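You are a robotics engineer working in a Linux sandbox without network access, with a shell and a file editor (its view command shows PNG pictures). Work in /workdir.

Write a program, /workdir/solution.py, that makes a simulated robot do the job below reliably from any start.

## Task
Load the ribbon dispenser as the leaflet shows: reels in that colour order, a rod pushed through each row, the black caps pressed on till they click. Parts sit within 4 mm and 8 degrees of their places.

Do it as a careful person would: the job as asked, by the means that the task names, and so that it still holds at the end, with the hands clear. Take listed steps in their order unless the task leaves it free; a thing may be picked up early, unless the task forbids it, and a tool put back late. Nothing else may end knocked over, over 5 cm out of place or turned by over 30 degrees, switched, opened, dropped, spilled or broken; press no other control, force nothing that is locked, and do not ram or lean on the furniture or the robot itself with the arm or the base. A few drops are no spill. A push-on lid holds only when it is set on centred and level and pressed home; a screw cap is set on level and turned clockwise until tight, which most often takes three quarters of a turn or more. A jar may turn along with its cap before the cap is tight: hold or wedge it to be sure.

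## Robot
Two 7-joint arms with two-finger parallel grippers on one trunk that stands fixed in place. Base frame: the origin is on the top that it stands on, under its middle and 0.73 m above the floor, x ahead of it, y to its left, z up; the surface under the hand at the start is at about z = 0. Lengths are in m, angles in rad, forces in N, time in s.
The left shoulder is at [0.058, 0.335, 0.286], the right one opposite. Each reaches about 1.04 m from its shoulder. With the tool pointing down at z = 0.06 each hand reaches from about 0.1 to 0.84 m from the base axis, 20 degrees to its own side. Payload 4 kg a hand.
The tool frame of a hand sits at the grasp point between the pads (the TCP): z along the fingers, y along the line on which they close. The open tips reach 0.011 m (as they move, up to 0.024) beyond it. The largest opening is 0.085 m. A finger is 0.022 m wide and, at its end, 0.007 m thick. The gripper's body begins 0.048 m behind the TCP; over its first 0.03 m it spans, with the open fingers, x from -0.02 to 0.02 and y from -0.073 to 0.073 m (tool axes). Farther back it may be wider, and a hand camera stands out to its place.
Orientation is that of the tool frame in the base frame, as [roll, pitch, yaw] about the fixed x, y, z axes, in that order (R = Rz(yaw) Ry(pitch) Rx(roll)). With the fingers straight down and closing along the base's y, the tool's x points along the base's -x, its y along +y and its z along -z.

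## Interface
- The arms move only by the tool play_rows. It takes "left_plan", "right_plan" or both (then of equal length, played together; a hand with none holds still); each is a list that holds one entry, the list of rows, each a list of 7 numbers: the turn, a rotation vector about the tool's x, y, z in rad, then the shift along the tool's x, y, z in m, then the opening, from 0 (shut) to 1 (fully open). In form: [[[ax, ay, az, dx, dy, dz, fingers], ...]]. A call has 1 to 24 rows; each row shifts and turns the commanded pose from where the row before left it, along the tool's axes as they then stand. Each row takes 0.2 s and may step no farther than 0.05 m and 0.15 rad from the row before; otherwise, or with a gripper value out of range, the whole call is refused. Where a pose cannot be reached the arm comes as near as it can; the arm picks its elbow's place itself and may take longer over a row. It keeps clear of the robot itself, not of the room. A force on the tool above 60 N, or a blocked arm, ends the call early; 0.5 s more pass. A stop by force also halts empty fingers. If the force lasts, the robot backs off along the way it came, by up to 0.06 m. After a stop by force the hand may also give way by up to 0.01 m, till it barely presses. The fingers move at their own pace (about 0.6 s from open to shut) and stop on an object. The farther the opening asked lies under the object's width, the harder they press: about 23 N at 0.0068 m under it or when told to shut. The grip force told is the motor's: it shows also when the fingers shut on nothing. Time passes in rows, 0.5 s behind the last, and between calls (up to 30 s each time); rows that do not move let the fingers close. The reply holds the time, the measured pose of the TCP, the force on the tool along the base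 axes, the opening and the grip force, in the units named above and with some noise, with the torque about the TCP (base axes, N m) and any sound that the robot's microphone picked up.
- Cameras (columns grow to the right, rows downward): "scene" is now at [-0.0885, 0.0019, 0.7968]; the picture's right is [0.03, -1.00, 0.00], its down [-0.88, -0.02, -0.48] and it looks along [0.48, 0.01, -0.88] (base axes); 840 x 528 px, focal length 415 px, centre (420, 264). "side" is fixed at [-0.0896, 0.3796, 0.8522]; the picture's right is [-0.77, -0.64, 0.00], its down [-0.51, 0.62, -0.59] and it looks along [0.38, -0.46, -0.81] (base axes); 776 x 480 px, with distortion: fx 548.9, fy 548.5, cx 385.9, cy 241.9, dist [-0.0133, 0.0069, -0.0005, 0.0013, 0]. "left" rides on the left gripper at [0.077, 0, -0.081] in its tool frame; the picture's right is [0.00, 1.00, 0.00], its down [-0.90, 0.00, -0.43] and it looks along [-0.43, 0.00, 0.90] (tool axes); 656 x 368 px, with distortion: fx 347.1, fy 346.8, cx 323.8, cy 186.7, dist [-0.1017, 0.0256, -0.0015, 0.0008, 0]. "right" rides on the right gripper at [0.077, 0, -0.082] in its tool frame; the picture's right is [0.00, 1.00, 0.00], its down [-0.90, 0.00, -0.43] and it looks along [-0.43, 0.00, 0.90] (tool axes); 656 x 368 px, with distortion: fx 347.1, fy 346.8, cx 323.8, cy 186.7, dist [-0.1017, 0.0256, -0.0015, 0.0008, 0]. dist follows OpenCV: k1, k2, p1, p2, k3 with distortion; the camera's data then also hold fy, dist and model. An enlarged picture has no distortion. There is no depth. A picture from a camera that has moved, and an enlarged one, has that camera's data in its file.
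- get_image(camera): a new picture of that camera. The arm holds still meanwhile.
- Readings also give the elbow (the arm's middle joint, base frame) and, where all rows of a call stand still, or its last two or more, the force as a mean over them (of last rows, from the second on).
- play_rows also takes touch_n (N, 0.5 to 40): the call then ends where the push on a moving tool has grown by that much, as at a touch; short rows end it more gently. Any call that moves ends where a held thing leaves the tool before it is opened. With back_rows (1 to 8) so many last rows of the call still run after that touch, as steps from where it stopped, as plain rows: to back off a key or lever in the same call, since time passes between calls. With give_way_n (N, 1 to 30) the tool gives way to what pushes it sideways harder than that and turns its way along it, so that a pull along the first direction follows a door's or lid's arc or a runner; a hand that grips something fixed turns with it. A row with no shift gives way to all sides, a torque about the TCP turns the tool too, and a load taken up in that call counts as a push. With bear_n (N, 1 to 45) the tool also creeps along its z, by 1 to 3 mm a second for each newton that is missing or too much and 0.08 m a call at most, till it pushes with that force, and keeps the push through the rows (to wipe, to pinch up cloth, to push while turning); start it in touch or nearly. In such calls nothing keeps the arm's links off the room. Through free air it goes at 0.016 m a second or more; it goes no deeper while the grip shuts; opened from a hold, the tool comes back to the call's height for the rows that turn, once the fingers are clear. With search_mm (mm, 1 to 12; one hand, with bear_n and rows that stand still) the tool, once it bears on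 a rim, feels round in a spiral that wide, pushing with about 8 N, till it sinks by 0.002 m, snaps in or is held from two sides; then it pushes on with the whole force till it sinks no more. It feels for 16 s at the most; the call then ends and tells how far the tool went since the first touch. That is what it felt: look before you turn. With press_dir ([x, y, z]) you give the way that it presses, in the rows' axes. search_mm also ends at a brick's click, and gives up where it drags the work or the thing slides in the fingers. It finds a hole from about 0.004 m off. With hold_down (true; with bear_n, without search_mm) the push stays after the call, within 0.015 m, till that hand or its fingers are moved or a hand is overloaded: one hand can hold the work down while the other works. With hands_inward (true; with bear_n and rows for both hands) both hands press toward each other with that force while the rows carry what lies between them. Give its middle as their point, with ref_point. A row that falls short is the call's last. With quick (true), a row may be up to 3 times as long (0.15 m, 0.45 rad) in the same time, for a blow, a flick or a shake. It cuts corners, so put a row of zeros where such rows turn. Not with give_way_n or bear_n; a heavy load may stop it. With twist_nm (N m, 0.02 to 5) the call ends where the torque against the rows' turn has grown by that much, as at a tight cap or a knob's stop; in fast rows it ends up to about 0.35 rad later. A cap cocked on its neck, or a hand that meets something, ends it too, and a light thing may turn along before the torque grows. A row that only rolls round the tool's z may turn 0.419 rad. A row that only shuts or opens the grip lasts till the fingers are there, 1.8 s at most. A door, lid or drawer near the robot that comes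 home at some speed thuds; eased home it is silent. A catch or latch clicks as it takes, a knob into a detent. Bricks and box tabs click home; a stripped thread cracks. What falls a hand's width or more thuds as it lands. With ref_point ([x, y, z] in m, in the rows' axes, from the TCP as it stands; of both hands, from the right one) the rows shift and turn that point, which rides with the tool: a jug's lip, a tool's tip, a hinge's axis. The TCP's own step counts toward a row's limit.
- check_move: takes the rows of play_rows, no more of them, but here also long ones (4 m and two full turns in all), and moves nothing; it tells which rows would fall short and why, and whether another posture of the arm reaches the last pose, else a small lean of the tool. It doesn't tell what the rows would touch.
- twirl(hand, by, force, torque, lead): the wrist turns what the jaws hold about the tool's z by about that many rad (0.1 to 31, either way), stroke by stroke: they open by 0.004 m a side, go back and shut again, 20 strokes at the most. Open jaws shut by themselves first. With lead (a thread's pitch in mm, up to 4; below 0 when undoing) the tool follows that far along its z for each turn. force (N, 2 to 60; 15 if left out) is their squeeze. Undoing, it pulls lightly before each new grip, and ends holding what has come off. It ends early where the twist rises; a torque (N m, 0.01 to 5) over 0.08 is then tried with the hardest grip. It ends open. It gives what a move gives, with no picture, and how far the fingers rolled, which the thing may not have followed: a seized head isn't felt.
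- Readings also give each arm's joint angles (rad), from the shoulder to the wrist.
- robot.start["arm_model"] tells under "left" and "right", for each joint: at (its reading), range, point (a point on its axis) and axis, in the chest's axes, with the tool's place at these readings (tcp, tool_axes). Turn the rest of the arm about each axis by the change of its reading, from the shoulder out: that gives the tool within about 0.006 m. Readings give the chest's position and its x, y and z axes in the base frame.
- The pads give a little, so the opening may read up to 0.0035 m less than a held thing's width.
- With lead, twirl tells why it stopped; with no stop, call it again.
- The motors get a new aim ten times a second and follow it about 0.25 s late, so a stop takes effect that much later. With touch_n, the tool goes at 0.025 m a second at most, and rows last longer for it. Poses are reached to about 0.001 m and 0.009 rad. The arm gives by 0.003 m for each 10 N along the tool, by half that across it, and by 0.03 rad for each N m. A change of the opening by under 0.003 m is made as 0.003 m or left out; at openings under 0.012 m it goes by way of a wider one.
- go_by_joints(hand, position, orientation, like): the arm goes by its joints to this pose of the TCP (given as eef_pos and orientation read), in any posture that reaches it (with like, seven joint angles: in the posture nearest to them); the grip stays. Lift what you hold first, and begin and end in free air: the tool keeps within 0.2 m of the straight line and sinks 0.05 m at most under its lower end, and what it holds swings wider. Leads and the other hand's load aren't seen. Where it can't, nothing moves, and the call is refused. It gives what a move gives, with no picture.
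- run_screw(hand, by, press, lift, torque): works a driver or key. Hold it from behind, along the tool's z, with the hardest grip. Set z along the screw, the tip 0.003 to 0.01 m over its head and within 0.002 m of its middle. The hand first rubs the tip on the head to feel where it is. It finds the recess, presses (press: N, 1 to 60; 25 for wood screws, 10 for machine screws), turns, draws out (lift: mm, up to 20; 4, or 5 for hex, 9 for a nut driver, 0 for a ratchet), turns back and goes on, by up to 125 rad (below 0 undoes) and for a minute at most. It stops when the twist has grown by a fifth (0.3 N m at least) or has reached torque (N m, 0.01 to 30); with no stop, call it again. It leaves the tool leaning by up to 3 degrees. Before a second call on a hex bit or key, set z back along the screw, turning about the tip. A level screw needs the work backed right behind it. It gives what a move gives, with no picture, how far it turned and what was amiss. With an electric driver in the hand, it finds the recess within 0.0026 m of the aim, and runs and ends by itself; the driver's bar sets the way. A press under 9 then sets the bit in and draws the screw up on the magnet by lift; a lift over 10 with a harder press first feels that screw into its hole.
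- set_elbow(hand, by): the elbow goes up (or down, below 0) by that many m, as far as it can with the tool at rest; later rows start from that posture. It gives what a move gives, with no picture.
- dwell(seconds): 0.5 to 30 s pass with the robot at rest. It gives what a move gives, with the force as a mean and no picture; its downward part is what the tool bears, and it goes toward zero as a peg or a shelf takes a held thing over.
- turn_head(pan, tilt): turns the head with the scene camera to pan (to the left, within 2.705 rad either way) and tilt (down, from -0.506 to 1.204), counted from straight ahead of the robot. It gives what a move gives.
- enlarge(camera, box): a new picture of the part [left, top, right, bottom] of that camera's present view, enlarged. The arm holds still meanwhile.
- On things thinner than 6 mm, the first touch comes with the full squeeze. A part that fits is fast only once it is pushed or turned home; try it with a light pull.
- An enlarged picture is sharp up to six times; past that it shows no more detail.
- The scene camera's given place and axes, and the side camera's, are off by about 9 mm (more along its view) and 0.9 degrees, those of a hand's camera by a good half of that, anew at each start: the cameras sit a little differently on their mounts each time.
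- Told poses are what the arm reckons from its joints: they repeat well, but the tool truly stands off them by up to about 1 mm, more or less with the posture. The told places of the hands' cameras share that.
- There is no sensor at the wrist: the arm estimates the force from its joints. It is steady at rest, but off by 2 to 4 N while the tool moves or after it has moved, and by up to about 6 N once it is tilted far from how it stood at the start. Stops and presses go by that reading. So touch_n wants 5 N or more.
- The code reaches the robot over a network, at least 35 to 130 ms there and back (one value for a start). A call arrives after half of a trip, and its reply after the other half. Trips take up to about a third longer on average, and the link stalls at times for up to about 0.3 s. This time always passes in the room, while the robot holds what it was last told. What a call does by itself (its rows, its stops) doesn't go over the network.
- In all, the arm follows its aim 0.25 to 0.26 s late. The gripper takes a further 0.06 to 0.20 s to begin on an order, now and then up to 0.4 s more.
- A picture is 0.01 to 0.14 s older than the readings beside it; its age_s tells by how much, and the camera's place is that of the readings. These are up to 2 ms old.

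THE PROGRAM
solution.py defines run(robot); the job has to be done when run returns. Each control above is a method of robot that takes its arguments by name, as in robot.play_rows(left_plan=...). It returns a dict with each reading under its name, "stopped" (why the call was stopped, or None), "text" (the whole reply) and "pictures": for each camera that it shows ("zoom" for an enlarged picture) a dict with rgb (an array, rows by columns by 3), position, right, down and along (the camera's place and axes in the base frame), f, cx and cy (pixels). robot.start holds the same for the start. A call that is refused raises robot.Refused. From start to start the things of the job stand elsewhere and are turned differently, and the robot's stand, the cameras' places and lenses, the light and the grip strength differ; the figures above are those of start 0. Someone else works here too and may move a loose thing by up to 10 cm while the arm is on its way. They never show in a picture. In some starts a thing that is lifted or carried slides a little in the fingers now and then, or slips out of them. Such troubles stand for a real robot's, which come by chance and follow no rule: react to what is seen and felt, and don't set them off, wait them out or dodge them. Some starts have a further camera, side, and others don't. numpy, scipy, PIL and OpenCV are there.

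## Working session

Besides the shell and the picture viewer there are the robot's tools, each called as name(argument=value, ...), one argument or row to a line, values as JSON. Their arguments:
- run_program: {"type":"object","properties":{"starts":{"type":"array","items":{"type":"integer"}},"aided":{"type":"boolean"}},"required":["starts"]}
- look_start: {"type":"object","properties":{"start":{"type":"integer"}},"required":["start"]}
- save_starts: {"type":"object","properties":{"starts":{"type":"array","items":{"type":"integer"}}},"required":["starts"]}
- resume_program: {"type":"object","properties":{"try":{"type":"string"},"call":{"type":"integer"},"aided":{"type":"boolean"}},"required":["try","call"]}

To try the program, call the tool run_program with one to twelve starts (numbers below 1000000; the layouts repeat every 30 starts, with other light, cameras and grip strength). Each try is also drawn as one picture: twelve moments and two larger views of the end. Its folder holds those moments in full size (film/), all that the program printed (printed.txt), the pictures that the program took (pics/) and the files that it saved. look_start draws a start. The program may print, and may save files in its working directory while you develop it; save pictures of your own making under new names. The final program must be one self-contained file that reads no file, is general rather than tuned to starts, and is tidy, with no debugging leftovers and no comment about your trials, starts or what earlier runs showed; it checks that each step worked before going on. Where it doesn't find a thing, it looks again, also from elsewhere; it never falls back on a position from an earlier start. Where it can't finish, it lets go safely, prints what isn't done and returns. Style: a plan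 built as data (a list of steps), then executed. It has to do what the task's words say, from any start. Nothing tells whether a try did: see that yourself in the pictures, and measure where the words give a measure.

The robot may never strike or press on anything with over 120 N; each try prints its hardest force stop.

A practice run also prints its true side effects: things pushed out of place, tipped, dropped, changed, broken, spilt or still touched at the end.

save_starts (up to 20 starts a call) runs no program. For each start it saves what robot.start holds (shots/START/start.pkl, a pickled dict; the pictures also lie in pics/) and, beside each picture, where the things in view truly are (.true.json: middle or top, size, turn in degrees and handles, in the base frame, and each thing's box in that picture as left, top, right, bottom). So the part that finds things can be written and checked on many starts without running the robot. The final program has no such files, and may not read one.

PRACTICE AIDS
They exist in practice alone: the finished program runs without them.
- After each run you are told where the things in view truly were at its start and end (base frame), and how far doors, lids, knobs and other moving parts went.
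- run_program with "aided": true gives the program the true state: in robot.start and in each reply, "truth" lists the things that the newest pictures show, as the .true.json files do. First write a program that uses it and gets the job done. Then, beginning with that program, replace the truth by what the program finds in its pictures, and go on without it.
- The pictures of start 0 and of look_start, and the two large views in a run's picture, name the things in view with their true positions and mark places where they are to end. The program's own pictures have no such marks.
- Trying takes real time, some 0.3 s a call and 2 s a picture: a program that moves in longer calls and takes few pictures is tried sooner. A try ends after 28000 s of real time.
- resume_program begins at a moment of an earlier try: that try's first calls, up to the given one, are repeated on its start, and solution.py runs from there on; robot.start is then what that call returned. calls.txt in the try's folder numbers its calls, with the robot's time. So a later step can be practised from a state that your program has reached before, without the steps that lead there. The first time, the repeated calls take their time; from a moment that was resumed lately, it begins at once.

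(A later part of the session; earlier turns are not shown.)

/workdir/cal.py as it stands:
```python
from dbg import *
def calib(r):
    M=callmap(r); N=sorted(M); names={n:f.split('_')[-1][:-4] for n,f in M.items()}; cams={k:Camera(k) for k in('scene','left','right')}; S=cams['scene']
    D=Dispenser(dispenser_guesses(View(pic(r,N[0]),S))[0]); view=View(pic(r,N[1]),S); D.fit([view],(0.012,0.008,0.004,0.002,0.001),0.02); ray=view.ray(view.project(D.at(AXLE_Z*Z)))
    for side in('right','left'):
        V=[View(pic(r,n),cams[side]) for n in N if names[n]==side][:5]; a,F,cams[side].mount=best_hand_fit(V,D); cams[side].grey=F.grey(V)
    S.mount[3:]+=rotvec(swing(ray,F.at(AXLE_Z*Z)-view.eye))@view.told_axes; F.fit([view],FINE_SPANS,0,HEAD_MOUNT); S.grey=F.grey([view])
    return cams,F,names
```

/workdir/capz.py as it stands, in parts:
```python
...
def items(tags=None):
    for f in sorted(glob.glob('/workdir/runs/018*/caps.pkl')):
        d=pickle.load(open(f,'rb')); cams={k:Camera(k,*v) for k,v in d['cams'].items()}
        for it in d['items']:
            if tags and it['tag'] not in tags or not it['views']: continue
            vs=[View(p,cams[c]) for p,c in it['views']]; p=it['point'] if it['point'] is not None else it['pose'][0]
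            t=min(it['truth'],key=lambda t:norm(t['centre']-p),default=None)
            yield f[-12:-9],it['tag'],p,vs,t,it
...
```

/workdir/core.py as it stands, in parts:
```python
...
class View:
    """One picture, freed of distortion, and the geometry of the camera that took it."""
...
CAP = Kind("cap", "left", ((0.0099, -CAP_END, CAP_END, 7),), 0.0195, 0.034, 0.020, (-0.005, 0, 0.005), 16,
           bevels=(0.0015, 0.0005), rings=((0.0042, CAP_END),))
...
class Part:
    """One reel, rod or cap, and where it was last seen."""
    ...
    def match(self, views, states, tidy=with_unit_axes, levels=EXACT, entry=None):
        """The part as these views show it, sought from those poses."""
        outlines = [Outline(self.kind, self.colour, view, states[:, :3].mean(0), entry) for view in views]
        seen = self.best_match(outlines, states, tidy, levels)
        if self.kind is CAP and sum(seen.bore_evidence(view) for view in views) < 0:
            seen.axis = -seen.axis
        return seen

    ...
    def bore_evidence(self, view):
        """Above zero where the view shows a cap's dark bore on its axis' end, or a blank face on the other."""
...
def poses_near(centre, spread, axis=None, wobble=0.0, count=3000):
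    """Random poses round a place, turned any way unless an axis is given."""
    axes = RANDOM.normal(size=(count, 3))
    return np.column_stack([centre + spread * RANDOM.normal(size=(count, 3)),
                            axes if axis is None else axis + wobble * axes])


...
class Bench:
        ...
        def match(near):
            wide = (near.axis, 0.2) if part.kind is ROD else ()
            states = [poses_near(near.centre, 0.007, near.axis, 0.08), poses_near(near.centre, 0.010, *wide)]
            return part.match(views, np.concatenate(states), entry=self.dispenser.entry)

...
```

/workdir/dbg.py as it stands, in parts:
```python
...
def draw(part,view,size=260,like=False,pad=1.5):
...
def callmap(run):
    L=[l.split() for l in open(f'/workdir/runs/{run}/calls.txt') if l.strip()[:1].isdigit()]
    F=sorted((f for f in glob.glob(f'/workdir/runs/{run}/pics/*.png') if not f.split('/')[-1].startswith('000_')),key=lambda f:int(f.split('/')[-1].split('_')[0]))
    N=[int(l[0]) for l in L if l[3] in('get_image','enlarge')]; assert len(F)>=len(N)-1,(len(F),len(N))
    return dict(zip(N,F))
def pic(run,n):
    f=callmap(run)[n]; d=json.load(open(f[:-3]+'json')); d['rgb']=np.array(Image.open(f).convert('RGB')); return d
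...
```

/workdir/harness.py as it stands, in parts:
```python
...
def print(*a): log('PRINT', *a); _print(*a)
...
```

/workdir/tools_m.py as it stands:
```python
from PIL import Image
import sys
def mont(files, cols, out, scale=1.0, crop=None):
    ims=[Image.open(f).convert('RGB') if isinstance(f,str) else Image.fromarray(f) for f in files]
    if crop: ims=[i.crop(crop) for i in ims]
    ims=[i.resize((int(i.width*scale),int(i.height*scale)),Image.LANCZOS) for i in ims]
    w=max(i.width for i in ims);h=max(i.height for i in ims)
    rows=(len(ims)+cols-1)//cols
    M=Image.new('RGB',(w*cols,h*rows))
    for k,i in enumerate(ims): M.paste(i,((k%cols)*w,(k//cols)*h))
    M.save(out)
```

run_program(
  starts=[91266,91167,101003,101036,101069,101102,101135,101168,101201,101234,101267,101300],
)

```text
start 91266: the program ran to its end; ended at 805 s after 458 calls; force stops 0; side effects: none; picture: runs/068_start91266/film.png
truly, at the start (base frame, m): green ribbon reel middle [0.242, 0.196, 0.036], turned 0.0 degrees; teal ribbon reel middle [0.337, 0.04, 0.036], turned 0.0 degrees; blue ribbon reel middle [0.242, 0.092, 0.036], turned 0.0 degrees; purple ribbon reel middle [0.337, 0.144, 0.036], turned 0.0 degrees; wooden rod middle [0.203, -0.338, 0.027], turned -157.0 degrees; pink ribbon reel middle [0.242, 0.144, 0.036], turned 0.0 degrees; red ribbon reel middle [0.337, 0.196, 0.036], turned 0.0 degrees; orange ribbon reel middle [0.242, 0.04, 0.036], turned 0.0 degrees; yellow ribbon reel middle [0.337, 0.092, 0.036], turned 0.0 degrees; wooden rod middle [0.161, -0.338, 0.027], turned -157.0 degrees; black end cap middle [0.172, 0.004, 0.022], turned 0.0 degrees; black end cap middle [0.172, 0.059, 0.022], turned 0.0 degrees; ribbon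 leaflet middle [0.547, -0.096, 0.133], turned -85.0 degrees; ribbon dispenser middle [0.285, -0.12, 0.036], turned -90.0 degrees; ribbon work board middle [0.275, -0.12, 0.013], turned -90.0 degrees
truly, at the end (base frame, m): green ribbon reel middle [0.246, -0.071, 0.042], turned 0.0 degrees; teal ribbon reel middle [0.246, -0.103, 0.042], turned 0.0 degrees; blue ribbon reel middle [0.245, -0.135, 0.042], turned 0.0 degrees; purple ribbon reel middle [0.245, -0.168, 0.042], turned 0.0 degrees; wooden rod middle [0.325, -0.125, 0.041], turned -180.0 degrees; pink ribbon reel middle [0.324, -0.072, 0.042], turned 0.0 degrees; red ribbon reel middle [0.325, -0.103, 0.042], turned 0.0 degrees; orange ribbon reel middle [0.325, -0.135, 0.042], turned 0.0 degrees; yellow ribbon reel middle [0.325, -0.167, 0.042], turned 0.0 degrees; wooden rod middle [0.245, -0.125, 0.041], turned -180.0 degrees; black end cap middle [0.245, -0.036, 0.041], turned -180.0 degrees; black end cap middle [0.325, -0.036, 0.041], turned 0.0 degrees; ribbon dispenser middle [0.285, -0.119, 0.036], turned -90.0 degrees; ribbon leaflet middle [0.547, -0.096, 0.133], turned -85.0 degrees
black cap of the near row: the fingers did not shut on the black cap as they should
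black cap of the near row: the black cap needs a better grip
Done: the dispenser is loaded.

start 91167: the program ran to its end; ended at 629 s after 380 calls; force stops 0; side effects: none; picture: runs/068_start91167/film.png
truly, at the start (base frame, m): green ribbon reel middle [0.242, 0.246, 0.036], turned 0.0 degrees; teal ribbon reel middle [0.337, 0.09, 0.036], turned 0.0 degrees; blue ribbon reel middle [0.242, 0.142, 0.036], turned 0.0 degrees; purple ribbon reel middle [0.337, 0.194, 0.036], turned 0.0 degrees; wooden rod middle [0.203, -0.288, 0.027], turned -157.0 degrees; pink ribbon reel middle [0.242, 0.194, 0.036], turned 0.0 degrees; red ribbon reel middle [0.337, 0.246, 0.036], turned 0.0 degrees; orange ribbon reel middle [0.242, 0.09, 0.036], turned 0.0 degrees; yellow ribbon reel middle [0.337, 0.142, 0.036], turned 0.0 degrees; wooden rod middle [0.161, -0.288, 0.027], turned -157.0 degrees; black end cap middle [0.172, 0.054, 0.022], turned 0.0 degrees; black end cap middle [0.172, 0.109, 0.022], turned 0.0 degrees; ribbon leaflet middle [0.546, -0.057, 0.133], turned -93.0 degrees; ribbon dispenser middle [0.285, -0.07, 0.036], turned -90.0 degrees; ribbon work board middle [0.275, -0.07, 0.013], turned -90.0 degrees
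truly, at the end (base frame, m): green ribbon reel middle [0.243, -0.021, 0.042], turned 180.0 degrees; teal ribbon reel middle [0.244, -0.053, 0.042], turned 0.0 degrees; blue ribbon reel middle [0.244, -0.086, 0.042], turned 0.0 degrees; purple ribbon reel middle [0.243, -0.117, 0.042], turned 0.0 degrees; wooden rod middle [0.324, -0.075, 0.041], turned -180.0 degrees; pink ribbon reel middle [0.325, -0.021, 0.042], turned 0.0 degrees; red ribbon reel middle [0.324, -0.054, 0.042], turned 0.0 degrees; orange ribbon reel middle [0.324, -0.085, 0.042], turned 0.0 degrees; yellow ribbon reel middle [0.324, -0.117, 0.042], turned 0.0 degrees; wooden rod middle [0.244, -0.075, 0.041], turned -180.0 degrees; black end cap middle [0.244, 0.014, 0.041], turned 0.0 degrees; black end cap middle [0.324, 0.014, 0.041], turned 0.0 degrees
teal reel of the near row: the teal reel needs a better grip
Done: the dispenser is loaded.

start 101003: the program ran to its end; ended at 756 s after 443 calls; force stops 0; side effects: none; picture: runs/068_start101003/film.png
truly, at the start (base frame, m): green ribbon reel middle [0.292, 0.346, 0.036], turned 0.0 degrees; teal ribbon reel middle [0.387, 0.19, 0.036], turned 0.0 degrees; blue ribbon reel middle [0.292, 0.242, 0.036], turned 0.0 degrees; purple ribbon reel middle [0.387, 0.294, 0.036], turned 0.0 degrees; wooden rod middle [0.253, -0.188, 0.027], turned -157.0 degrees; pink ribbon reel middle [0.292, 0.294, 0.036], turned 0.0 degrees; red ribbon reel middle [0.387, 0.346, 0.036], turned 0.0 degrees; orange ribbon reel middle [0.292, 0.19, 0.036], turned 0.0 degrees; yellow ribbon reel middle [0.387, 0.242, 0.036], turned 0.0 degrees; wooden rod middle [0.211, -0.188, 0.027], turned -157.0 degrees; black end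 cap middle [0.222, 0.154, 0.022], turned 0.0 degrees; black end cap middle [0.222, 0.209, 0.022], turned 0.0 degrees; ribbon dispenser middle [0.335, 0.03, 0.036], turned -90.0 degrees; ribbon leaflet middle [0.594, 0.04, 0.133], turned -92.0 degrees; ribbon work board middle [0.325, 0.03, 0.013], turned -90.0 degrees
truly, at the end (base frame, m): green ribbon reel middle [0.295, 0.078, 0.042], turned -180.0 degrees; teal ribbon reel middle [0.295, 0.046, 0.042], turned -180.0 degrees; blue ribbon reel middle [0.295, 0.015, 0.042], turned 0.0 degrees; purple ribbon reel middle [0.295, -0.017, 0.042], turned 0.0 degrees; wooden rod middle [0.375, 0.025, 0.041], turned 180.0 degrees; pink ribbon reel middle [0.376, 0.078, 0.042], turned 0.0 degrees; red ribbon reel middle [0.375, 0.046, 0.042], turned 180.0 degrees; orange ribbon reel middle [0.376, 0.014, 0.042], turned 0.0 degrees; yellow ribbon reel middle [0.375, -0.018, 0.042], turned 0.0 degrees; wooden rod middle [0.295, 0.024, 0.041], turned 180.0 degrees; black end cap middle [0.295, 0.112, 0.041], turned 0.0 degrees; black end cap middle [0.375, 0.113, 0.041], turned 179.0 degrees
red reel of the far row: the red reel slipped out of the fingers
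teal reel of the near row: the teal reel slipped out of the fingers
teal reel of the near row: the teal reel needs a better grip
green reel of the near row: the green reel slipped out of the fingers
Done: the dispenser is loaded.

start 101036: the program ran to its end; ended at 582 s after 349 calls; force stops 0; side effects: none; picture: runs/068_start101036/film.png
truly, at the start (base frame, m): green ribbon reel middle [0.292, 0.296, 0.036], turned 0.0 degrees; teal ribbon reel middle [0.387, 0.14, 0.036], turned 0.0 degrees; blue ribbon reel middle [0.292, 0.192, 0.036], turned 0.0 degrees; purple ribbon reel middle [0.387, 0.244, 0.036], turned 0.0 degrees; wooden rod middle [0.253, -0.238, 0.027], turned -157.0 degrees; pink ribbon reel middle [0.292, 0.244, 0.036], turned 0.0 degrees; red ribbon reel middle [0.387, 0.296, 0.036], turned 0.0 degrees; orange ribbon reel middle [0.292, 0.14, 0.036], turned 0.0 degrees; yellow ribbon reel middle [0.387, 0.192, 0.036], turned 0.0 degrees; wooden rod middle [0.211, -0.238, 0.027], turned -157.0 degrees; black end cap middle [0.222, 0.104, 0.022], turned 0.0 degrees; black end cap middle [0.222, 0.159, 0.022], turned 0.0 degrees; ribbon leaflet middle [0.588, -0.086, 0.133], turned -90.0 degrees; ribbon dispenser middle [0.335, -0.02, 0.036], turned -90.0 degrees; ribbon work board middle [0.325, -0.02, 0.013], turned -90.0 degrees
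truly, at the end (base frame, m): green ribbon reel middle [0.295, 0.029, 0.042], turned 0.0 degrees; teal ribbon reel middle [0.295, -0.004, 0.042], turned 0.0 degrees; blue ribbon reel middle [0.294, -0.036, 0.042], turned 0.0 degrees; purple ribbon reel middle [0.295, -0.067, 0.042], turned 0.0 degrees; wooden rod middle [0.374, -0.026, 0.041], turned -180.0 degrees; pink ribbon reel middle [0.374, 0.029, 0.042], turned 0.0 degrees; red ribbon reel middle [0.375, -0.003, 0.042], turned 0.0 degrees; orange ribbon reel middle [0.374, -0.035, 0.042], turned 0.0 degrees; yellow ribbon reel middle [0.374, -0.067, 0.042], turned 0.0 degrees; wooden rod middle [0.294, -0.026, 0.041], turned -180.0 degrees; black end cap middle [0.294, 0.063, 0.041], turned 0.0 degrees; black end cap middle [0.374, 0.063, 0.041], turned 0.0 degrees
Done: the dispenser is loaded.

start 101069: the program ran to its end; ended at 591 s after 353 calls; force stops 0; side effects: none; picture: runs/068_start101069/film.png
truly, at the start (base frame, m): green ribbon reel middle [0.242, 0.296, 0.036], turned 0.0 degrees; teal ribbon reel middle [0.337, 0.14, 0.036], turned 0.0 degrees; blue ribbon reel middle [0.242, 0.192, 0.036], turned 0.0 degrees; purple ribbon reel middle [0.337, 0.244, 0.036], turned 0.0 degrees; wooden rod middle [0.203, -0.238, 0.027], turned -157.0 degrees; pink ribbon reel middle [0.242, 0.244, 0.036], turned 0.0 degrees; red ribbon reel middle [0.337, 0.296, 0.036], turned 0.0 degrees; orange ribbon reel middle [0.242, 0.14, 0.036], turned 0.0 degrees; yellow ribbon reel middle [0.337, 0.192, 0.036], turned 0.0 degrees; wooden rod middle [0.161, -0.238, 0.027], turned -157.0 degrees; black end cap middle [0.172, 0.104, 0.022], turned 0.0 degrees; black end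 cap middle [0.172, 0.159, 0.022], turned 0.0 degrees; ribbon leaflet middle [0.554, -0.055, 0.133], turned -88.0 degrees; ribbon dispenser middle [0.285, -0.02, 0.036], turned -90.0 degrees; ribbon work board middle [0.275, -0.02, 0.013], turned -90.0 degrees
truly, at the end (base frame, m): green ribbon reel middle [0.244, 0.028, 0.042], turned -180.0 degrees; teal ribbon reel middle [0.245, -0.003, 0.042], turned 0.0 degrees; blue ribbon reel middle [0.244, -0.036, 0.042], turned -180.0 degrees; purple ribbon reel middle [0.244, -0.067, 0.042], turned 0.0 degrees; wooden rod middle [0.325, -0.025, 0.041], turned -180.0 degrees; pink ribbon reel middle [0.324, 0.029, 0.042], turned -180.0 degrees; red ribbon reel middle [0.325, -0.003, 0.042], turned 0.0 degrees; orange ribbon reel middle [0.325, -0.035, 0.042], turned 0.0 degrees; yellow ribbon reel middle [0.325, -0.067, 0.042], turned 0.0 degrees; wooden rod middle [0.245, -0.025, 0.041], turned -180.0 degrees; black end cap middle [0.244, 0.064, 0.041], turned 179.0 degrees; black end cap middle [0.324, 0.063, 0.041], turned 0.0 degrees
Done: the dispenser is loaded.

start 101102: the program ran to its end; ended at 5555 s after 3536 calls; force stops 0; side effects: none; picture: runs/068_start101102/film.png
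truly, at the start (base frame, m): green ribbon reel middle [0.242, 0.296, 0.036], turned 0.0 degrees; teal ribbon reel middle [0.337, 0.14, 0.036], turned 0.0 degrees; blue ribbon reel middle [0.242, 0.192, 0.036], turned 0.0 degrees; purple ribbon reel middle [0.337, 0.244, 0.036], turned 0.0 degrees; wooden rod middle [0.203, -0.238, 0.027], turned -157.0 degrees; pink ribbon reel middle [0.242, 0.244, 0.036], turned 0.0 degrees; red ribbon reel middle [0.337, 0.296, 0.036], turned 0.0 degrees; orange ribbon reel middle [0.242, 0.14, 0.036], turned 0.0 degrees; yellow ribbon reel middle [0.337, 0.192, 0.036], turned 0.0 degrees; wooden rod middle [0.161, -0.238, 0.027], turned -157.0 degrees; black end cap middle [0.172, 0.104, 0.022], turned 0.0 degrees; black end cap middle [0.172, 0.159, 0.022], turned 0.0 degrees; ribbon leaflet middle [0.558, 0.0, 0.133], turned -89.0 degrees; ribbon dispenser middle [0.285, -0.02, 0.036], turned -90.0 degrees; ribbon work board middle [0.275, -0.02, 0.013], turned -90.0 degrees
truly, at the end (base frame, m): green ribbon reel middle [0.245, 0.027, 0.042], turned -180.0 degrees; teal ribbon reel middle [0.245, -0.004, 0.042], turned 0.0 degrees; blue ribbon reel middle [0.245, -0.036, 0.042], turned -180.0 degrees; purple ribbon reel middle [0.245, -0.068, 0.042], turned -180.0 degrees; wooden rod middle [0.325, -0.025, 0.041], turned -180.0 degrees; pink ribbon reel middle [0.324, 0.028, 0.042], turned 180.0 degrees; red ribbon reel middle [0.326, -0.004, 0.042], turned 0.0 degrees; orange ribbon reel middle [0.326, -0.035, 0.042], turned 0.0 degrees; yellow ribbon reel middle [0.326, -0.067, 0.042], turned 0.0 degrees; wooden rod middle [0.245, -0.025, 0.041], turned -180.0 degrees; black end cap middle [0.324, 0.064, 0.041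], turned 0.0 degrees; black end cap middle [0.322, 0.075, 0.022], turned 173.0 degrees
purple reel of the near row: the purple reel slipped out of the fingers
purple reel of the near row: the purple reel needs a better grip
black cap of the far row: the cap didn't click
black cap of the near row: the fingers did not shut on the black cap as they should
black cap of the near row: the fingers can't get at the black cap
black cap of the near row: the fingers did not shut on the black cap as they should
black cap of the near row: the left arm fell short of its aim
black cap of the near row: the black cap is nowhere to be seen
black cap of the near row: the black cap is nowhere to be seen
black cap of the near row: the black cap is nowhere to be seen
black cap of the near row: the black cap is nowhere to be seen
black cap of the near row: the black cap is nowhere to be seen
black cap of the near row: the black cap is nowhere to be seen
black cap of the near row: the black cap is nowhere to be seen
black cap of the near row: the black cap is nowhere to be seen
Stopped: the black cap of the near row failed 12 times
Not done: black cap of the near row

start 101135: the program ran to its end; ended at 734 s after 423 calls; force stops 0; side effects: none; picture: runs/068_start101135/film.png
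truly, at the start (base frame, m): green ribbon reel middle [0.292, 0.346, 0.036], turned 0.0 degrees; teal ribbon reel middle [0.387, 0.19, 0.036], turned 0.0 degrees; blue ribbon reel middle [0.292, 0.242, 0.036], turned 0.0 degrees; purple ribbon reel middle [0.387, 0.294, 0.036], turned 0.0 degrees; wooden rod middle [0.253, -0.188, 0.027], turned -157.0 degrees; pink ribbon reel middle [0.292, 0.294, 0.036], turned 0.0 degrees; red ribbon reel middle [0.387, 0.346, 0.036], turned 0.0 degrees; orange ribbon reel middle [0.292, 0.19, 0.036], turned 0.0 degrees; yellow ribbon reel middle [0.387, 0.242, 0.036], turned 0.0 degrees; wooden rod middle [0.211, -0.188, 0.027], turned -157.0 degrees; black end cap middle [0.222, 0.154, 0.022], turned 0.0 degrees; black end cap middle [0.222, 0.209, 0.022], turned 0.0 degrees; ribbon dispenser middle [0.335, 0.03, 0.036], turned -90.0 degrees; ribbon work board middle [0.325, 0.03, 0.013], turned -90.0 degrees; ribbon leaflet middle [0.601, 0.055, 0.133], turned -89.0 degrees
truly, at the end (base frame, m): green ribbon reel middle [0.295, 0.079, 0.042], turned 0.0 degrees; teal ribbon reel middle [0.294, 0.046, 0.042], turned 0.0 degrees; blue ribbon reel middle [0.294, 0.014, 0.042], turned 0.0 degrees; purple ribbon reel middle [0.294, -0.017, 0.042], turned 0.0 degrees; wooden rod middle [0.374, 0.025, 0.041], turned 180.0 degrees; pink ribbon reel middle [0.375, 0.079, 0.042], turned 0.0 degrees; red ribbon reel middle [0.374, 0.047, 0.042], turned 0.0 degrees; orange ribbon reel middle [0.374, 0.015, 0.042], turned 0.0 degrees; yellow ribbon reel middle [0.374, -0.017, 0.042], turned 0.0 degrees; wooden rod middle [0.294, 0.025, 0.041], turned 180.0 degrees; black end cap middle [0.294, 0.114, 0.041], turned 5.0 degrees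; black end cap middle [0.375, 0.114, 0.041], turned 0.0 degrees
orange reel of the far row: the orange reel needs a better grip
black cap of the far row: the black cap needs a better grip
Done: the dispenser is loaded.

start 101168: the program ran to its end; ended at 602 s after 350 calls; force stops 0; side effects: none; picture: runs/068_start101168/film.png
truly, at the start (base frame, m): green ribbon reel middle [0.292, 0.246, 0.036], turned 0.0 degrees; teal ribbon reel middle [0.387, 0.09, 0.036], turned 0.0 degrees; blue ribbon reel middle [0.292, 0.142, 0.036], turned 0.0 degrees; purple ribbon reel middle [0.387, 0.194, 0.036], turned 0.0 degrees; wooden rod middle [0.253, -0.288, 0.027], turned -157.0 degrees; pink ribbon reel middle [0.292, 0.194, 0.036], turned 0.0 degrees; red ribbon reel middle [0.387, 0.246, 0.036], turned 0.0 degrees; orange ribbon reel middle [0.292, 0.09, 0.036], turned 0.0 degrees; yellow ribbon reel middle [0.387, 0.142, 0.036], turned 0.0 degrees; wooden rod middle [0.211, -0.288, 0.027], turned -157.0 degrees; black end cap middle [0.222, 0.054, 0.022], turned 0.0 degrees; black end cap middle [0.222, 0.109, 0.022], turned 0.0 degrees; ribbon dispenser middle [0.335, -0.07, 0.036], turned -90.0 degrees; ribbon work board middle [0.325, -0.07, 0.013], turned -90.0 degrees; ribbon leaflet middle [0.59, -0.088, 0.133], turned -89.0 degrees
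truly, at the end (base frame, m): green ribbon reel middle [0.297, -0.021, 0.042], turned 0.0 degrees; teal ribbon reel middle [0.296, -0.053, 0.042], turned 0.0 degrees; blue ribbon reel middle [0.296, -0.085, 0.042], turned 0.0 degrees; purple ribbon reel middle [0.296, -0.117, 0.042], turned 0.0 degrees; wooden rod middle [0.376, -0.075, 0.041], turned -180.0 degrees; pink ribbon reel middle [0.376, -0.021, 0.042], turned 0.0 degrees; red ribbon reel middle [0.377, -0.054, 0.042], turned 0.0 degrees; orange ribbon reel middle [0.376, -0.086, 0.042], turned 0.0 degrees; yellow ribbon reel middle [0.376, -0.117, 0.042], turned 0.0 degrees; wooden rod middle [0.295, -0.075, 0.041], turned -180.0 degrees; black end cap middle [0.295, 0.014, 0.041], turned 0.0 degrees; black end cap middle [0.375, 0.014, 0.041], turned 0.0 degrees
Done: the dispenser is loaded.

start 101201: the program ran to its end; ended at 659 s after 376 calls; force stops 0; side effects: none; picture: runs/068_start101201/film.png
truly, at the start (base frame, m): green ribbon reel middle [0.242, 0.296, 0.036], turned 0.0 degrees; teal ribbon reel middle [0.337, 0.14, 0.036], turned 0.0 degrees; blue ribbon reel middle [0.242, 0.192, 0.036], turned 0.0 degrees; purple ribbon reel middle [0.337, 0.244, 0.036], turned 0.0 degrees; wooden rod middle [0.203, -0.238, 0.027], turned -157.0 degrees; pink ribbon reel middle [0.242, 0.244, 0.036], turned 0.0 degrees; red ribbon reel middle [0.337, 0.296, 0.036], turned 0.0 degrees; orange ribbon reel middle [0.242, 0.14, 0.036], turned 0.0 degrees; yellow ribbon reel middle [0.337, 0.192, 0.036], turned 0.0 degrees; wooden rod middle [0.161, -0.238, 0.027], turned -157.0 degrees; black end cap middle [0.172, 0.104, 0.022], turned 0.0 degrees; black end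 cap middle [0.172, 0.159, 0.022], turned 0.0 degrees; ribbon leaflet middle [0.532, -0.029, 0.133], turned -89.0 degrees; ribbon dispenser middle [0.285, -0.02, 0.036], turned -90.0 degrees; ribbon work board middle [0.275, -0.02, 0.013], turned -90.0 degrees
truly, at the end (base frame, m): green ribbon reel middle [0.244, 0.028, 0.042], turned -180.0 degrees; teal ribbon reel middle [0.245, -0.003, 0.042], turned 0.0 degrees; blue ribbon reel middle [0.244, -0.035, 0.042], turned -180.0 degrees; purple ribbon reel middle [0.246, -0.068, 0.042], turned 0.0 degrees; wooden rod middle [0.325, -0.026, 0.041], turned -180.0 degrees; pink ribbon reel middle [0.324, 0.029, 0.042], turned -180.0 degrees; red ribbon reel middle [0.325, -0.003, 0.042], turned 0.0 degrees; orange ribbon reel middle [0.325, -0.035, 0.042], turned 0.0 degrees; yellow ribbon reel middle [0.325, -0.067, 0.042], turned 1.0 degrees; wooden rod middle [0.244, -0.025, 0.041], turned -180.0 degrees; black end cap middle [0.244, 0.064, 0.041], turned 0.0 degrees; black end cap middle [0.324, 0.063, 0.041], turned 0.0 degrees
green reel of the near row: the green reel needs a better grip
Done: the dispenser is loaded.

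start 101234: the program ran to its end; ended at 585 s after 347 calls; force stops 0; side effects: none; picture: runs/068_start101234/film.png
truly, at the start (base frame, m): green ribbon reel middle [0.242, 0.296, 0.036], turned 0.0 degrees; teal ribbon reel middle [0.337, 0.14, 0.036], turned 0.0 degrees; blue ribbon reel middle [0.242, 0.192, 0.036], turned 0.0 degrees; purple ribbon reel middle [0.337, 0.244, 0.036], turned 0.0 degrees; wooden rod middle [0.203, -0.238, 0.027], turned -157.0 degrees; pink ribbon reel middle [0.242, 0.244, 0.036], turned 0.0 degrees; red ribbon reel middle [0.337, 0.296, 0.036], turned 0.0 degrees; orange ribbon reel middle [0.242, 0.14, 0.036], turned 0.0 degrees; yellow ribbon reel middle [0.337, 0.192, 0.036], turned 0.0 degrees; wooden rod middle [0.161, -0.238, 0.027], turned -157.0 degrees; black end cap middle [0.172, 0.104, 0.022], turned 0.0 degrees; black end cap middle [0.172, 0.159, 0.022], turned 0.0 degrees; ribbon leaflet middle [0.556, -0.02, 0.133], turned -88.0 degrees; ribbon dispenser middle [0.285, -0.02, 0.036], turned -90.0 degrees; ribbon work board middle [0.275, -0.02, 0.013], turned -90.0 degrees
truly, at the end (base frame, m): green ribbon reel middle [0.244, 0.028, 0.042], turned -180.0 degrees; teal ribbon reel middle [0.245, -0.003, 0.042], turned 0.0 degrees; blue ribbon reel middle [0.245, -0.036, 0.042], turned 0.0 degrees; purple ribbon reel middle [0.245, -0.067, 0.042], turned 0.0 degrees; wooden rod middle [0.324, -0.025, 0.041], turned -180.0 degrees; pink ribbon reel middle [0.323, 0.029, 0.042], turned -180.0 degrees; red ribbon reel middle [0.325, -0.004, 0.042], turned 0.0 degrees; orange ribbon reel middle [0.325, -0.035, 0.042], turned 0.0 degrees; yellow ribbon reel middle [0.325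, -0.067, 0.042], turned 0.0 degrees; wooden rod middle [0.244, -0.025, 0.041], turned -180.0 degrees; black end cap middle [0.244, 0.064, 0.041], turned 0.0 degrees; black end cap middle [0.324, 0.064, 0.041], turned 0.0 degrees
Done: the dispenser is loaded.

start 101267: the program ran to its end; ended at 775 s after 449 calls; force stops 0; side effects: none; picture: runs/068_start101267/film.png
truly, at the start (base frame, m): green ribbon reel middle [0.242, 0.296, 0.036], turned 0.0 degrees; teal ribbon reel middle [0.337, 0.14, 0.036], turned 0.0 degrees; blue ribbon reel middle [0.242, 0.192, 0.036], turned 0.0 degrees; purple ribbon reel middle [0.337, 0.244, 0.036], turned 0.0 degrees; wooden rod middle [0.203, -0.238, 0.027], turned -157.0 degrees; pink ribbon reel middle [0.242, 0.244, 0.036], turned 0.0 degrees; red ribbon reel middle [0.337, 0.296, 0.036], turned 0.0 degrees; orange ribbon reel middle [0.242, 0.14, 0.036], turned 0.0 degrees; yellow ribbon reel middle [0.337, 0.192, 0.036], turned 0.0 degrees; wooden rod middle [0.161, -0.238, 0.027], turned -157.0 degrees; black end cap middle [0.172, 0.104, 0.022], turned 0.0 degrees; black end cap middle [0.172, 0.159, 0.022], turned 0.0 degrees; ribbon dispenser middle [0.285, -0.02, 0.036], turned -90.0 degrees; ribbon leaflet middle [0.553, 0.059, 0.133], turned -90.0 degrees; ribbon work board middle [0.275, -0.02, 0.013], turned -90.0 degrees
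truly, at the end (base frame, m): green ribbon reel middle [0.246, 0.027, 0.042], turned -180.0 degrees; teal ribbon reel middle [0.245, -0.004, 0.042], turned 0.0 degrees; blue ribbon reel middle [0.246, -0.036, 0.042], turned 0.0 degrees; purple ribbon reel middle [0.244, -0.067, 0.042], turned 180.0 degrees; wooden rod middle [0.325, -0.027, 0.041], turned -180.0 degrees; pink ribbon reel middle [0.324, 0.028, 0.042], turned -180.0 degrees; red ribbon reel middle [0.325, -0.004, 0.042], turned 0.0 degrees; orange ribbon reel middle [0.325, -0.036, 0.042], turned 0.0 degrees; yellow ribbon reel middle [0.325, -0.067, 0.042], turned 0.0 degrees; wooden rod middle [0.245, -0.025, 0.041], turned -180.0 degrees; black end cap middle [0.325, 0.062, 0.041], turned -180.0 degrees; black end cap middle [0.245, 0.063, 0.041], turned 0.0 degrees
purple reel of the near row: the purple reel slipped out of the fingers
purple reel of the near row: the purple reel needs a better grip
black cap of the near row: the black cap needs a better grip
Done: the dispenser is loaded.

start 101300: the program ran to its end; ended at 589 s after 346 calls; force stops 0; side effects: none; picture: runs/068_start101300/film.png
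truly, at the start (base frame, m): green ribbon reel middle [0.292, 0.346, 0.036], turned 0.0 degrees; teal ribbon reel middle [0.387, 0.19, 0.036], turned 0.0 degrees; blue ribbon reel middle [0.292, 0.242, 0.036], turned 0.0 degrees; purple ribbon reel middle [0.387, 0.294, 0.036], turned 0.0 degrees; wooden rod middle [0.253, -0.188, 0.027], turned -157.0 degrees; pink ribbon reel middle [0.292, 0.294, 0.036], turned 0.0 degrees; red ribbon reel middle [0.387, 0.346, 0.036], turned 0.0 degrees; orange ribbon reel middle [0.292, 0.19, 0.036], turned 0.0 degrees; yellow ribbon reel middle [0.387, 0.242, 0.036], turned 0.0 degrees; wooden rod middle [0.211, -0.188, 0.027], turned -157.0 degrees; black end cap middle [0.222, 0.154, 0.022], turned 0.0 degrees; black end cap middle [0.222, 0.209, 0.022], turned 0.0 degrees; ribbon dispenser middle [0.335, 0.03, 0.036], turned -90.0 degrees; ribbon work board middle [0.325, 0.03, 0.013], turned -90.0 degrees; ribbon leaflet middle [0.587, 0.106, 0.133], turned -88.0 degrees
truly, at the end (base frame, m): green ribbon reel middle [0.295, 0.078, 0.042], turned 0.0 degrees; teal ribbon reel middle [0.295, 0.046, 0.042], turned 0.0 degrees; blue ribbon reel middle [0.294, 0.014, 0.042], turned 0.0 degrees; purple ribbon reel middle [0.294, -0.018, 0.042], turned 0.0 degrees; wooden rod middle [0.375, 0.025, 0.041], turned -180.0 degrees; pink ribbon reel middle [0.376, 0.078, 0.042], turned 0.0 degrees; red ribbon reel middle [0.375, 0.046, 0.042], turned 0.0 degrees; orange ribbon reel middle [0.375, 0.014, 0.042], turned 0.0 degrees; yellow ribbon reel middle [0.375, -0.018, 0.042], turned 0.0 degrees; wooden rod middle [0.295, 0.024, 0.041], turned -180.0 degrees; black end cap middle [0.295, 0.113, 0.041], turned 0.0 degrees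; black end cap middle [0.375, 0.114, 0.041], turned 0.0 degrees
Done: the dispenser is loaded.
```

```bash
cd /workdir; cat show.py; python3 - <<'E'
from dbg import *
r='068_start101102'
M=callmap(r)
L=[l.split() for l in open(f'runs/{r}/calls.txt') if l.strip()[:1].isdigit()]
print(' '.join(f"{l[0]}:{l[3][:3] if int(l[0]) not in M else M[int(l[0])].split('_')[-1][:-4]}" for l in L[320:640] if l[3]!='play_rows'))
E
```

```text
from dbg import *
import sys
r=sys.argv[1]; ims=[]; m=callmap(r)
for n in map(int,sys.argv[2:]):
    im=cv2.resize(np.uint8(255*(pic(r,n)['rgb']/255)**.7),(492,300)); cv2.putText(im,f'{n}',(5,22),0,.7,(255,255,0),2); ims.append(im)
mont(ims,3,'v.png',0.9)
321:set 327:left 328:zoom 336:left 337:zoom 367:zoom 368:zoom 371:left 372:zoom 375:set 377:left 378:zoom 379:left 381:left 382:zoom 385:left 386:zoom 390:zoom 391:zoom 394:left 395:zoom 398:left 399:zoom 405:zoom 411:left 412:zoom 435:zoom 436:zoom 439:left 440:zoom 443:set 445:left 446:zoom 447:set 450:left 451:zoom 454:left 455:zoom 457:left 458:zoom 461:left 462:zoom 463:zoom 464:zoom 465:zoom 466:zoom 467:zoom 468:zoom 470:left 471:zoom 475:left 476:zoom 478:left 479:zoom 482:left 483:zoom 485:left 486:zoom 489:left 490:zoom 493:left 495:left 496:zoom 499:left 500:zoom 502:left 503:zoom 506:left 507:zoom 509:left 510:zoom 513:left 514:zoom 516:left 518:left 519:zoom 522:left 523:zoom 525:left 526:zoom 529:left 530:zoom 532:left 533:zoom 536:left 537:zoom 540:left 542:left 543:zoom 546:left 547:zoom 549:left 550:zoom 553:left 554:zoom 556:left 557:zoom 559:set 561:left 562:zoom 566:left 569:left 570:zoom 574:left 575:zoom 578:left 579:zoom 582:left 583:zoom 586:left 587:zoom 591:left 592:zoom 597:right 602:left 603:zoom 606:left 607:zoom 608:set 610:left 611:zoom 614:left 615:zoom 617:left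 618:zoom 621:left 622:zoom 627:go_ 629:right 634:left 635:zoom 638:left 639:zoom
```

View /workdir/runs/068_start101102/film.png

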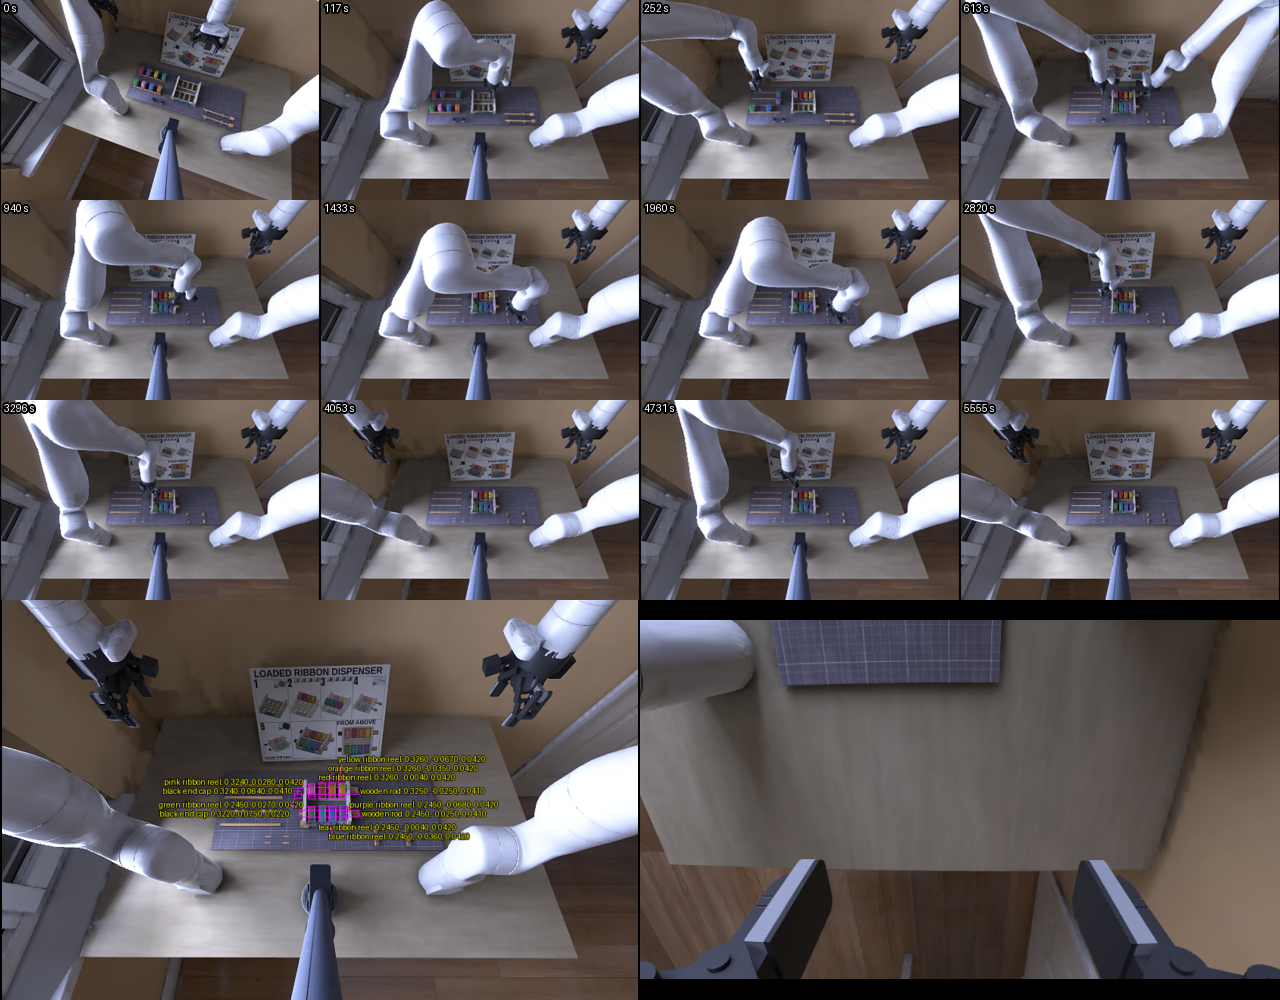

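```bash
cd /workdir; sed -n '318,372p' runs/068_start101102/calls.txt | awk '{printf "%s:%s:%s ",$1,$2,substr($4,1,4)}'; python3 show.py 068_start101102 327 328 336 337 372 378 382 412 440; cat runs/068_start101102/pics/*_zoom.json | head -c 600
```

```text
318:565.4:enla 319:568.5:play 320:571.5:play 321:573.6:set_ 322:576.7:play 323:579.7:play 324:581.6:play 325:583.8:play 326:586.3:play 327:586.4:get_ 328:586.6:enla 329:589.9:play 330:593.0:play 331:594.0:play 332:596.6:play 333:597.4:play 334:599.2:play 335:600.4:play 336:600.5:get_ 337:600.7:enla 338:602.0:play 339:605.2:play 340:606.0:play 341:607.6:play 342:608.7:play 343:609.9:play 344:613.0:play 345:615.2:play 346:617.6:play 347:618.9:play 348:620.1:play 349:621.3:play 350:622.6:play 351:623.8:play 352:625.0:play 353:626.2:play 354:627.5:play 355:628.7:play 356:630.0:play 357:631.2:play 358:632.8:play 359:634.7:play 360:635.9:play 361:637.1:play 362:638.2:play 363:641.4:play 364:643.2:play 365:644.2:play 366:646.9:play 367:647.0:enla 368:647.2:enla 369:658.5:play 370:660.3:play 371:660.4:get_ 372:660.5:enla {"position": [-0.0911, -0.0, 0.7945], "right": [0.0003, -1.0, 0.0], "down": [-0.8912, -0.0002, -0.4536], "along": [0.4536, 0.0001, -0.8912], "f": 2107.8, "cx": 377.4, "cy": 249.6, "age_s": 0.023}{"position": [-0.0911, -0.0, 0.7945], "right": [0.0003, -1.0, 0.0], "down": [-0.8912, -0.0002, -0.4536], "along": [0.4536, 0.0001, -0.8912], "f": 2107.8, "cx": 369.6, "cy": 254.4, "age_s": 0.031}{"position": [-0.0911, -0.0, 0.7945], "right": [0.0003, -1.0, 0.0], "down": [-0.8912, -0.0002, -0.4536], "along": [0.4536, 0.0001, -0.8912], "f": 2107.8, "cx": 135.0, "cy": 711.0, "age_s": 0.037}{"position": [-
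```

View /workdir/v.png

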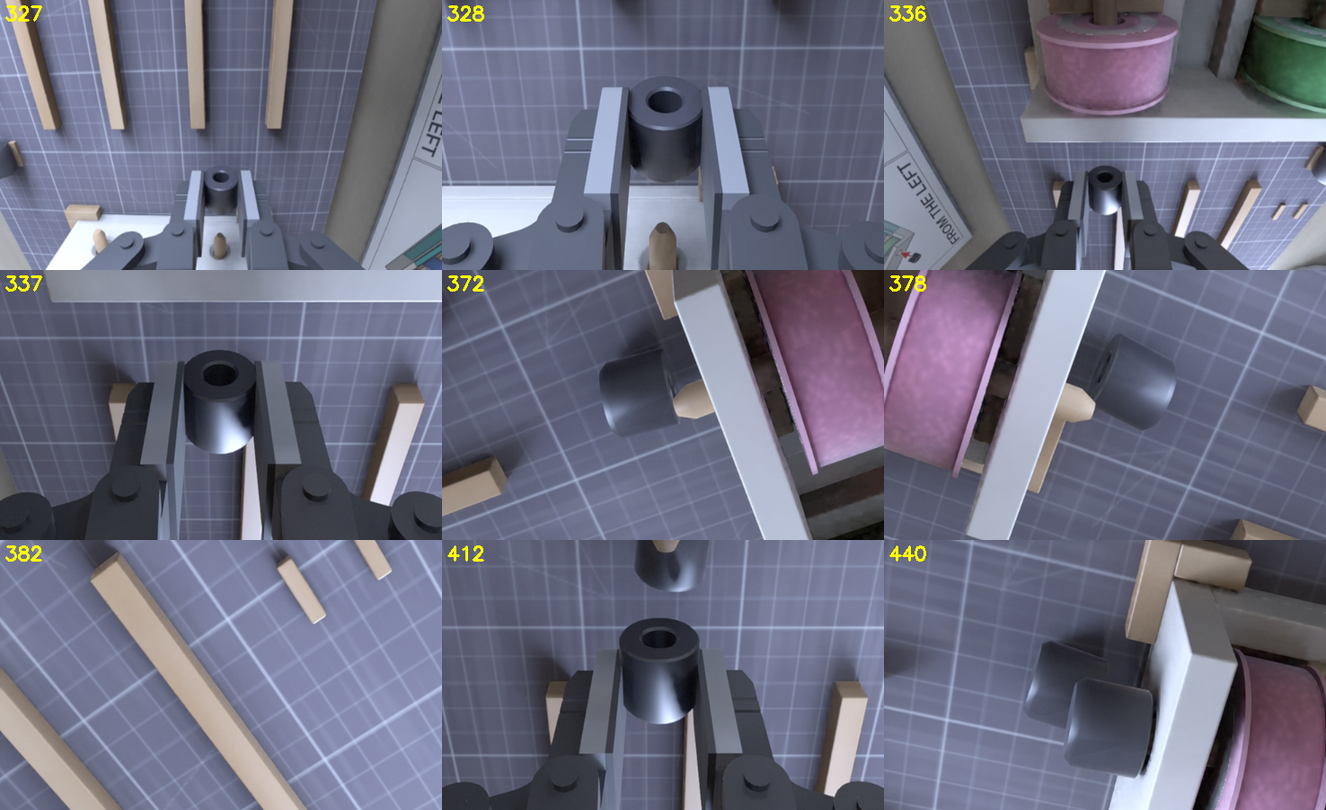

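```bash
cd /workdir; python3 - <<'E'
from cal import *
r='068_start101102'
cams,F,names=calib(r); pickle.dump((cams,F),open('c101102.pkl','wb')); print(F.place*1000,{k:c.mount*1000 for k,c in cams.items()})
print([(n,v) for n,v in names.items() if 290<n<330])
E
sed -n '292,320p' runs/068_start101102/calls.txt | awk '{printf "%s:%s:%s ",$1,$2,substr($4,1,4)}'
```

```text
Still running in the background as job /tmp/bash_jobs.1000/19bd2cab4cbe (pid 14872).
```

```bash
cat /tmp/bash_jobs.1000/19bd2cab4cbe/stdout /tmp/bash_jobs.1000/19bd2cab4cbe/stderr; uptime; ps aux --sort=-%cpu | head -5
```

```text
292:514.5:play 293:517.4:play 294:518.8:play 295:518.9:enla 296:521.5:set_ 297:522.8:play 298:523.6:play 299:526.7:play 300:528.5:play 301:528.6:enla 302:528.8:enla 303:536.3:enla 304:536.5:enla 305:549.1:play 306:551.0:play 307:551.1:get_ 308:551.2:enla 309:554.3:play 310:556.1:play 311:556.2:get_ 312:556.4:enla 313:560.3:play 314:561.1:play 315:563.2:play 316:564.2:play 317:565.2:play 318:565.4:enla 319:568.5:play 320:571.5:play bash: line 339: 14874 Killed                     python3 - <<'E'
from cal import *
r='068_start101102'
cams,F,names=calib(r); pickle.dump((cams,F),open('c101102.pkl','wb')); print(F.place*1000,{k:c.mount*1000 for k,c in cams.items()})
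print([(n,v) for n,v in names.items() if 290<n<330])
E

 15:51:14 up 14:24,  0 users,  load average: 3.34, 2.96, 1.92
USER       PID %CPU %MEM    VSZ   RSS TTY      STAT START   TIME COMMAND
root        51  1.1  0.0      0     0 ?        S    01:26  10:05 [kswapd0]
root         1  0.5  0.3  67788 14744 ?        S<Ll 01:26   4:40 /process_api --firecracker-init --addr 0.0.0.0:2024 --max-ws-buffer-size 32768 --block-local-connections --log-vsock-port 5002 --control-vsock-port 5001 --listen-vsock-port 2024 --tcp-readiness-only --auth-required
root     14702  0.1  0.0      0     0 ?        I    15:12   0:03 [kworker/0:0-mm_percpu_wq]
```

```bash
cd /workdir; sed -i 's/V=\[View(pic(r,n),cams\[side\]) for n in N if names\[n\]==side\]\[:5\]/V=[View(pic(r,n),cams[side]) for n in [n for n in N if names[n]==side][:5]]/' cal.py; timeout 300 python3 - <<'E'
from cal import *
r='068_start101102'
cams,F,names=calib(r); pickle.dump((cams,F),open('c101102.pkl','wb')); print(F.place*1000,{k:c.mount*1000 for k,c in cams.items()})
ims=[]
for ns,c in (((308,312),[.172,.159,.022]),((372,378),[.322,.075,.022]),((440,446),[.322,.075,.022])):
    V=[View(pic(r,n),cams['left']) for n in ns]
    for k in range(3):
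        s=Part(CAP,'black').match(V,np.concatenate([poses_near(np.array(c),.007,-Y,.08),poses_near(np.array(c),.01)]))
        print(ns,round(s.score,2),s.centre*1000,np.round(s.axis,2).tolist(),[round(float(s.bore_evidence(v)),3) for v in V])
    ims+=[draw(s,v,300,pad=2) for v in V]+[draw(s,v,300,True,pad=2) for v in V]
mont(ims,4,'v.png',1)
E
```

```text
[286.  -19.2  -0.4] {'scene': array([ 2.4,  9.8,  6.1, 11.2, -5.1,  0.3]), 'left': array([-0.6, -2.2, -5. , -2.7, -6.8,  4.3]), 'right': array([ 1.4,  1.5,  1.7, -3.8, -1.6, -2.4])}
(308, 312) 0.68 [172.6 159.6  21.6] [0.01, -1.0, 0.04] [0.039, 0.04]
(308, 312) 0.68 [172.5 159.6  21.6] [0.01, -1.0, 0.04] [0.039, 0.04]
(308, 312) 0.68 [172.5 159.6  21.6] [0.01, -1.0, 0.04] [0.039, 0.039]
(372, 378) 0.41 [323.4  75.3  21. ] [-0.11, -0.99, -0.01] [0.003, 0.004]
(372, 378) 0.41 [323.4  75.3  21. ] [-0.11, -0.99, -0.01] [0.003, 0.004]
(372, 378) 0.41 [323.4  75.3  20.9] [-0.11, -0.99, -0.0] [0.003, 0.004]
(440, 446) 0.42 [325.4  63.2  40.5] [0.01, -1.0, 0.0] [0.003, 0.004]
(440, 446) 0.42 [325.4  63.2  40.4] [0.02, -1.0, 0.01] [0.003, 0.004]
(440, 446) 0.42 [325.3  63.2  40.4] [0.02, -1.0, 0.0] [0.003, 0.004]
```

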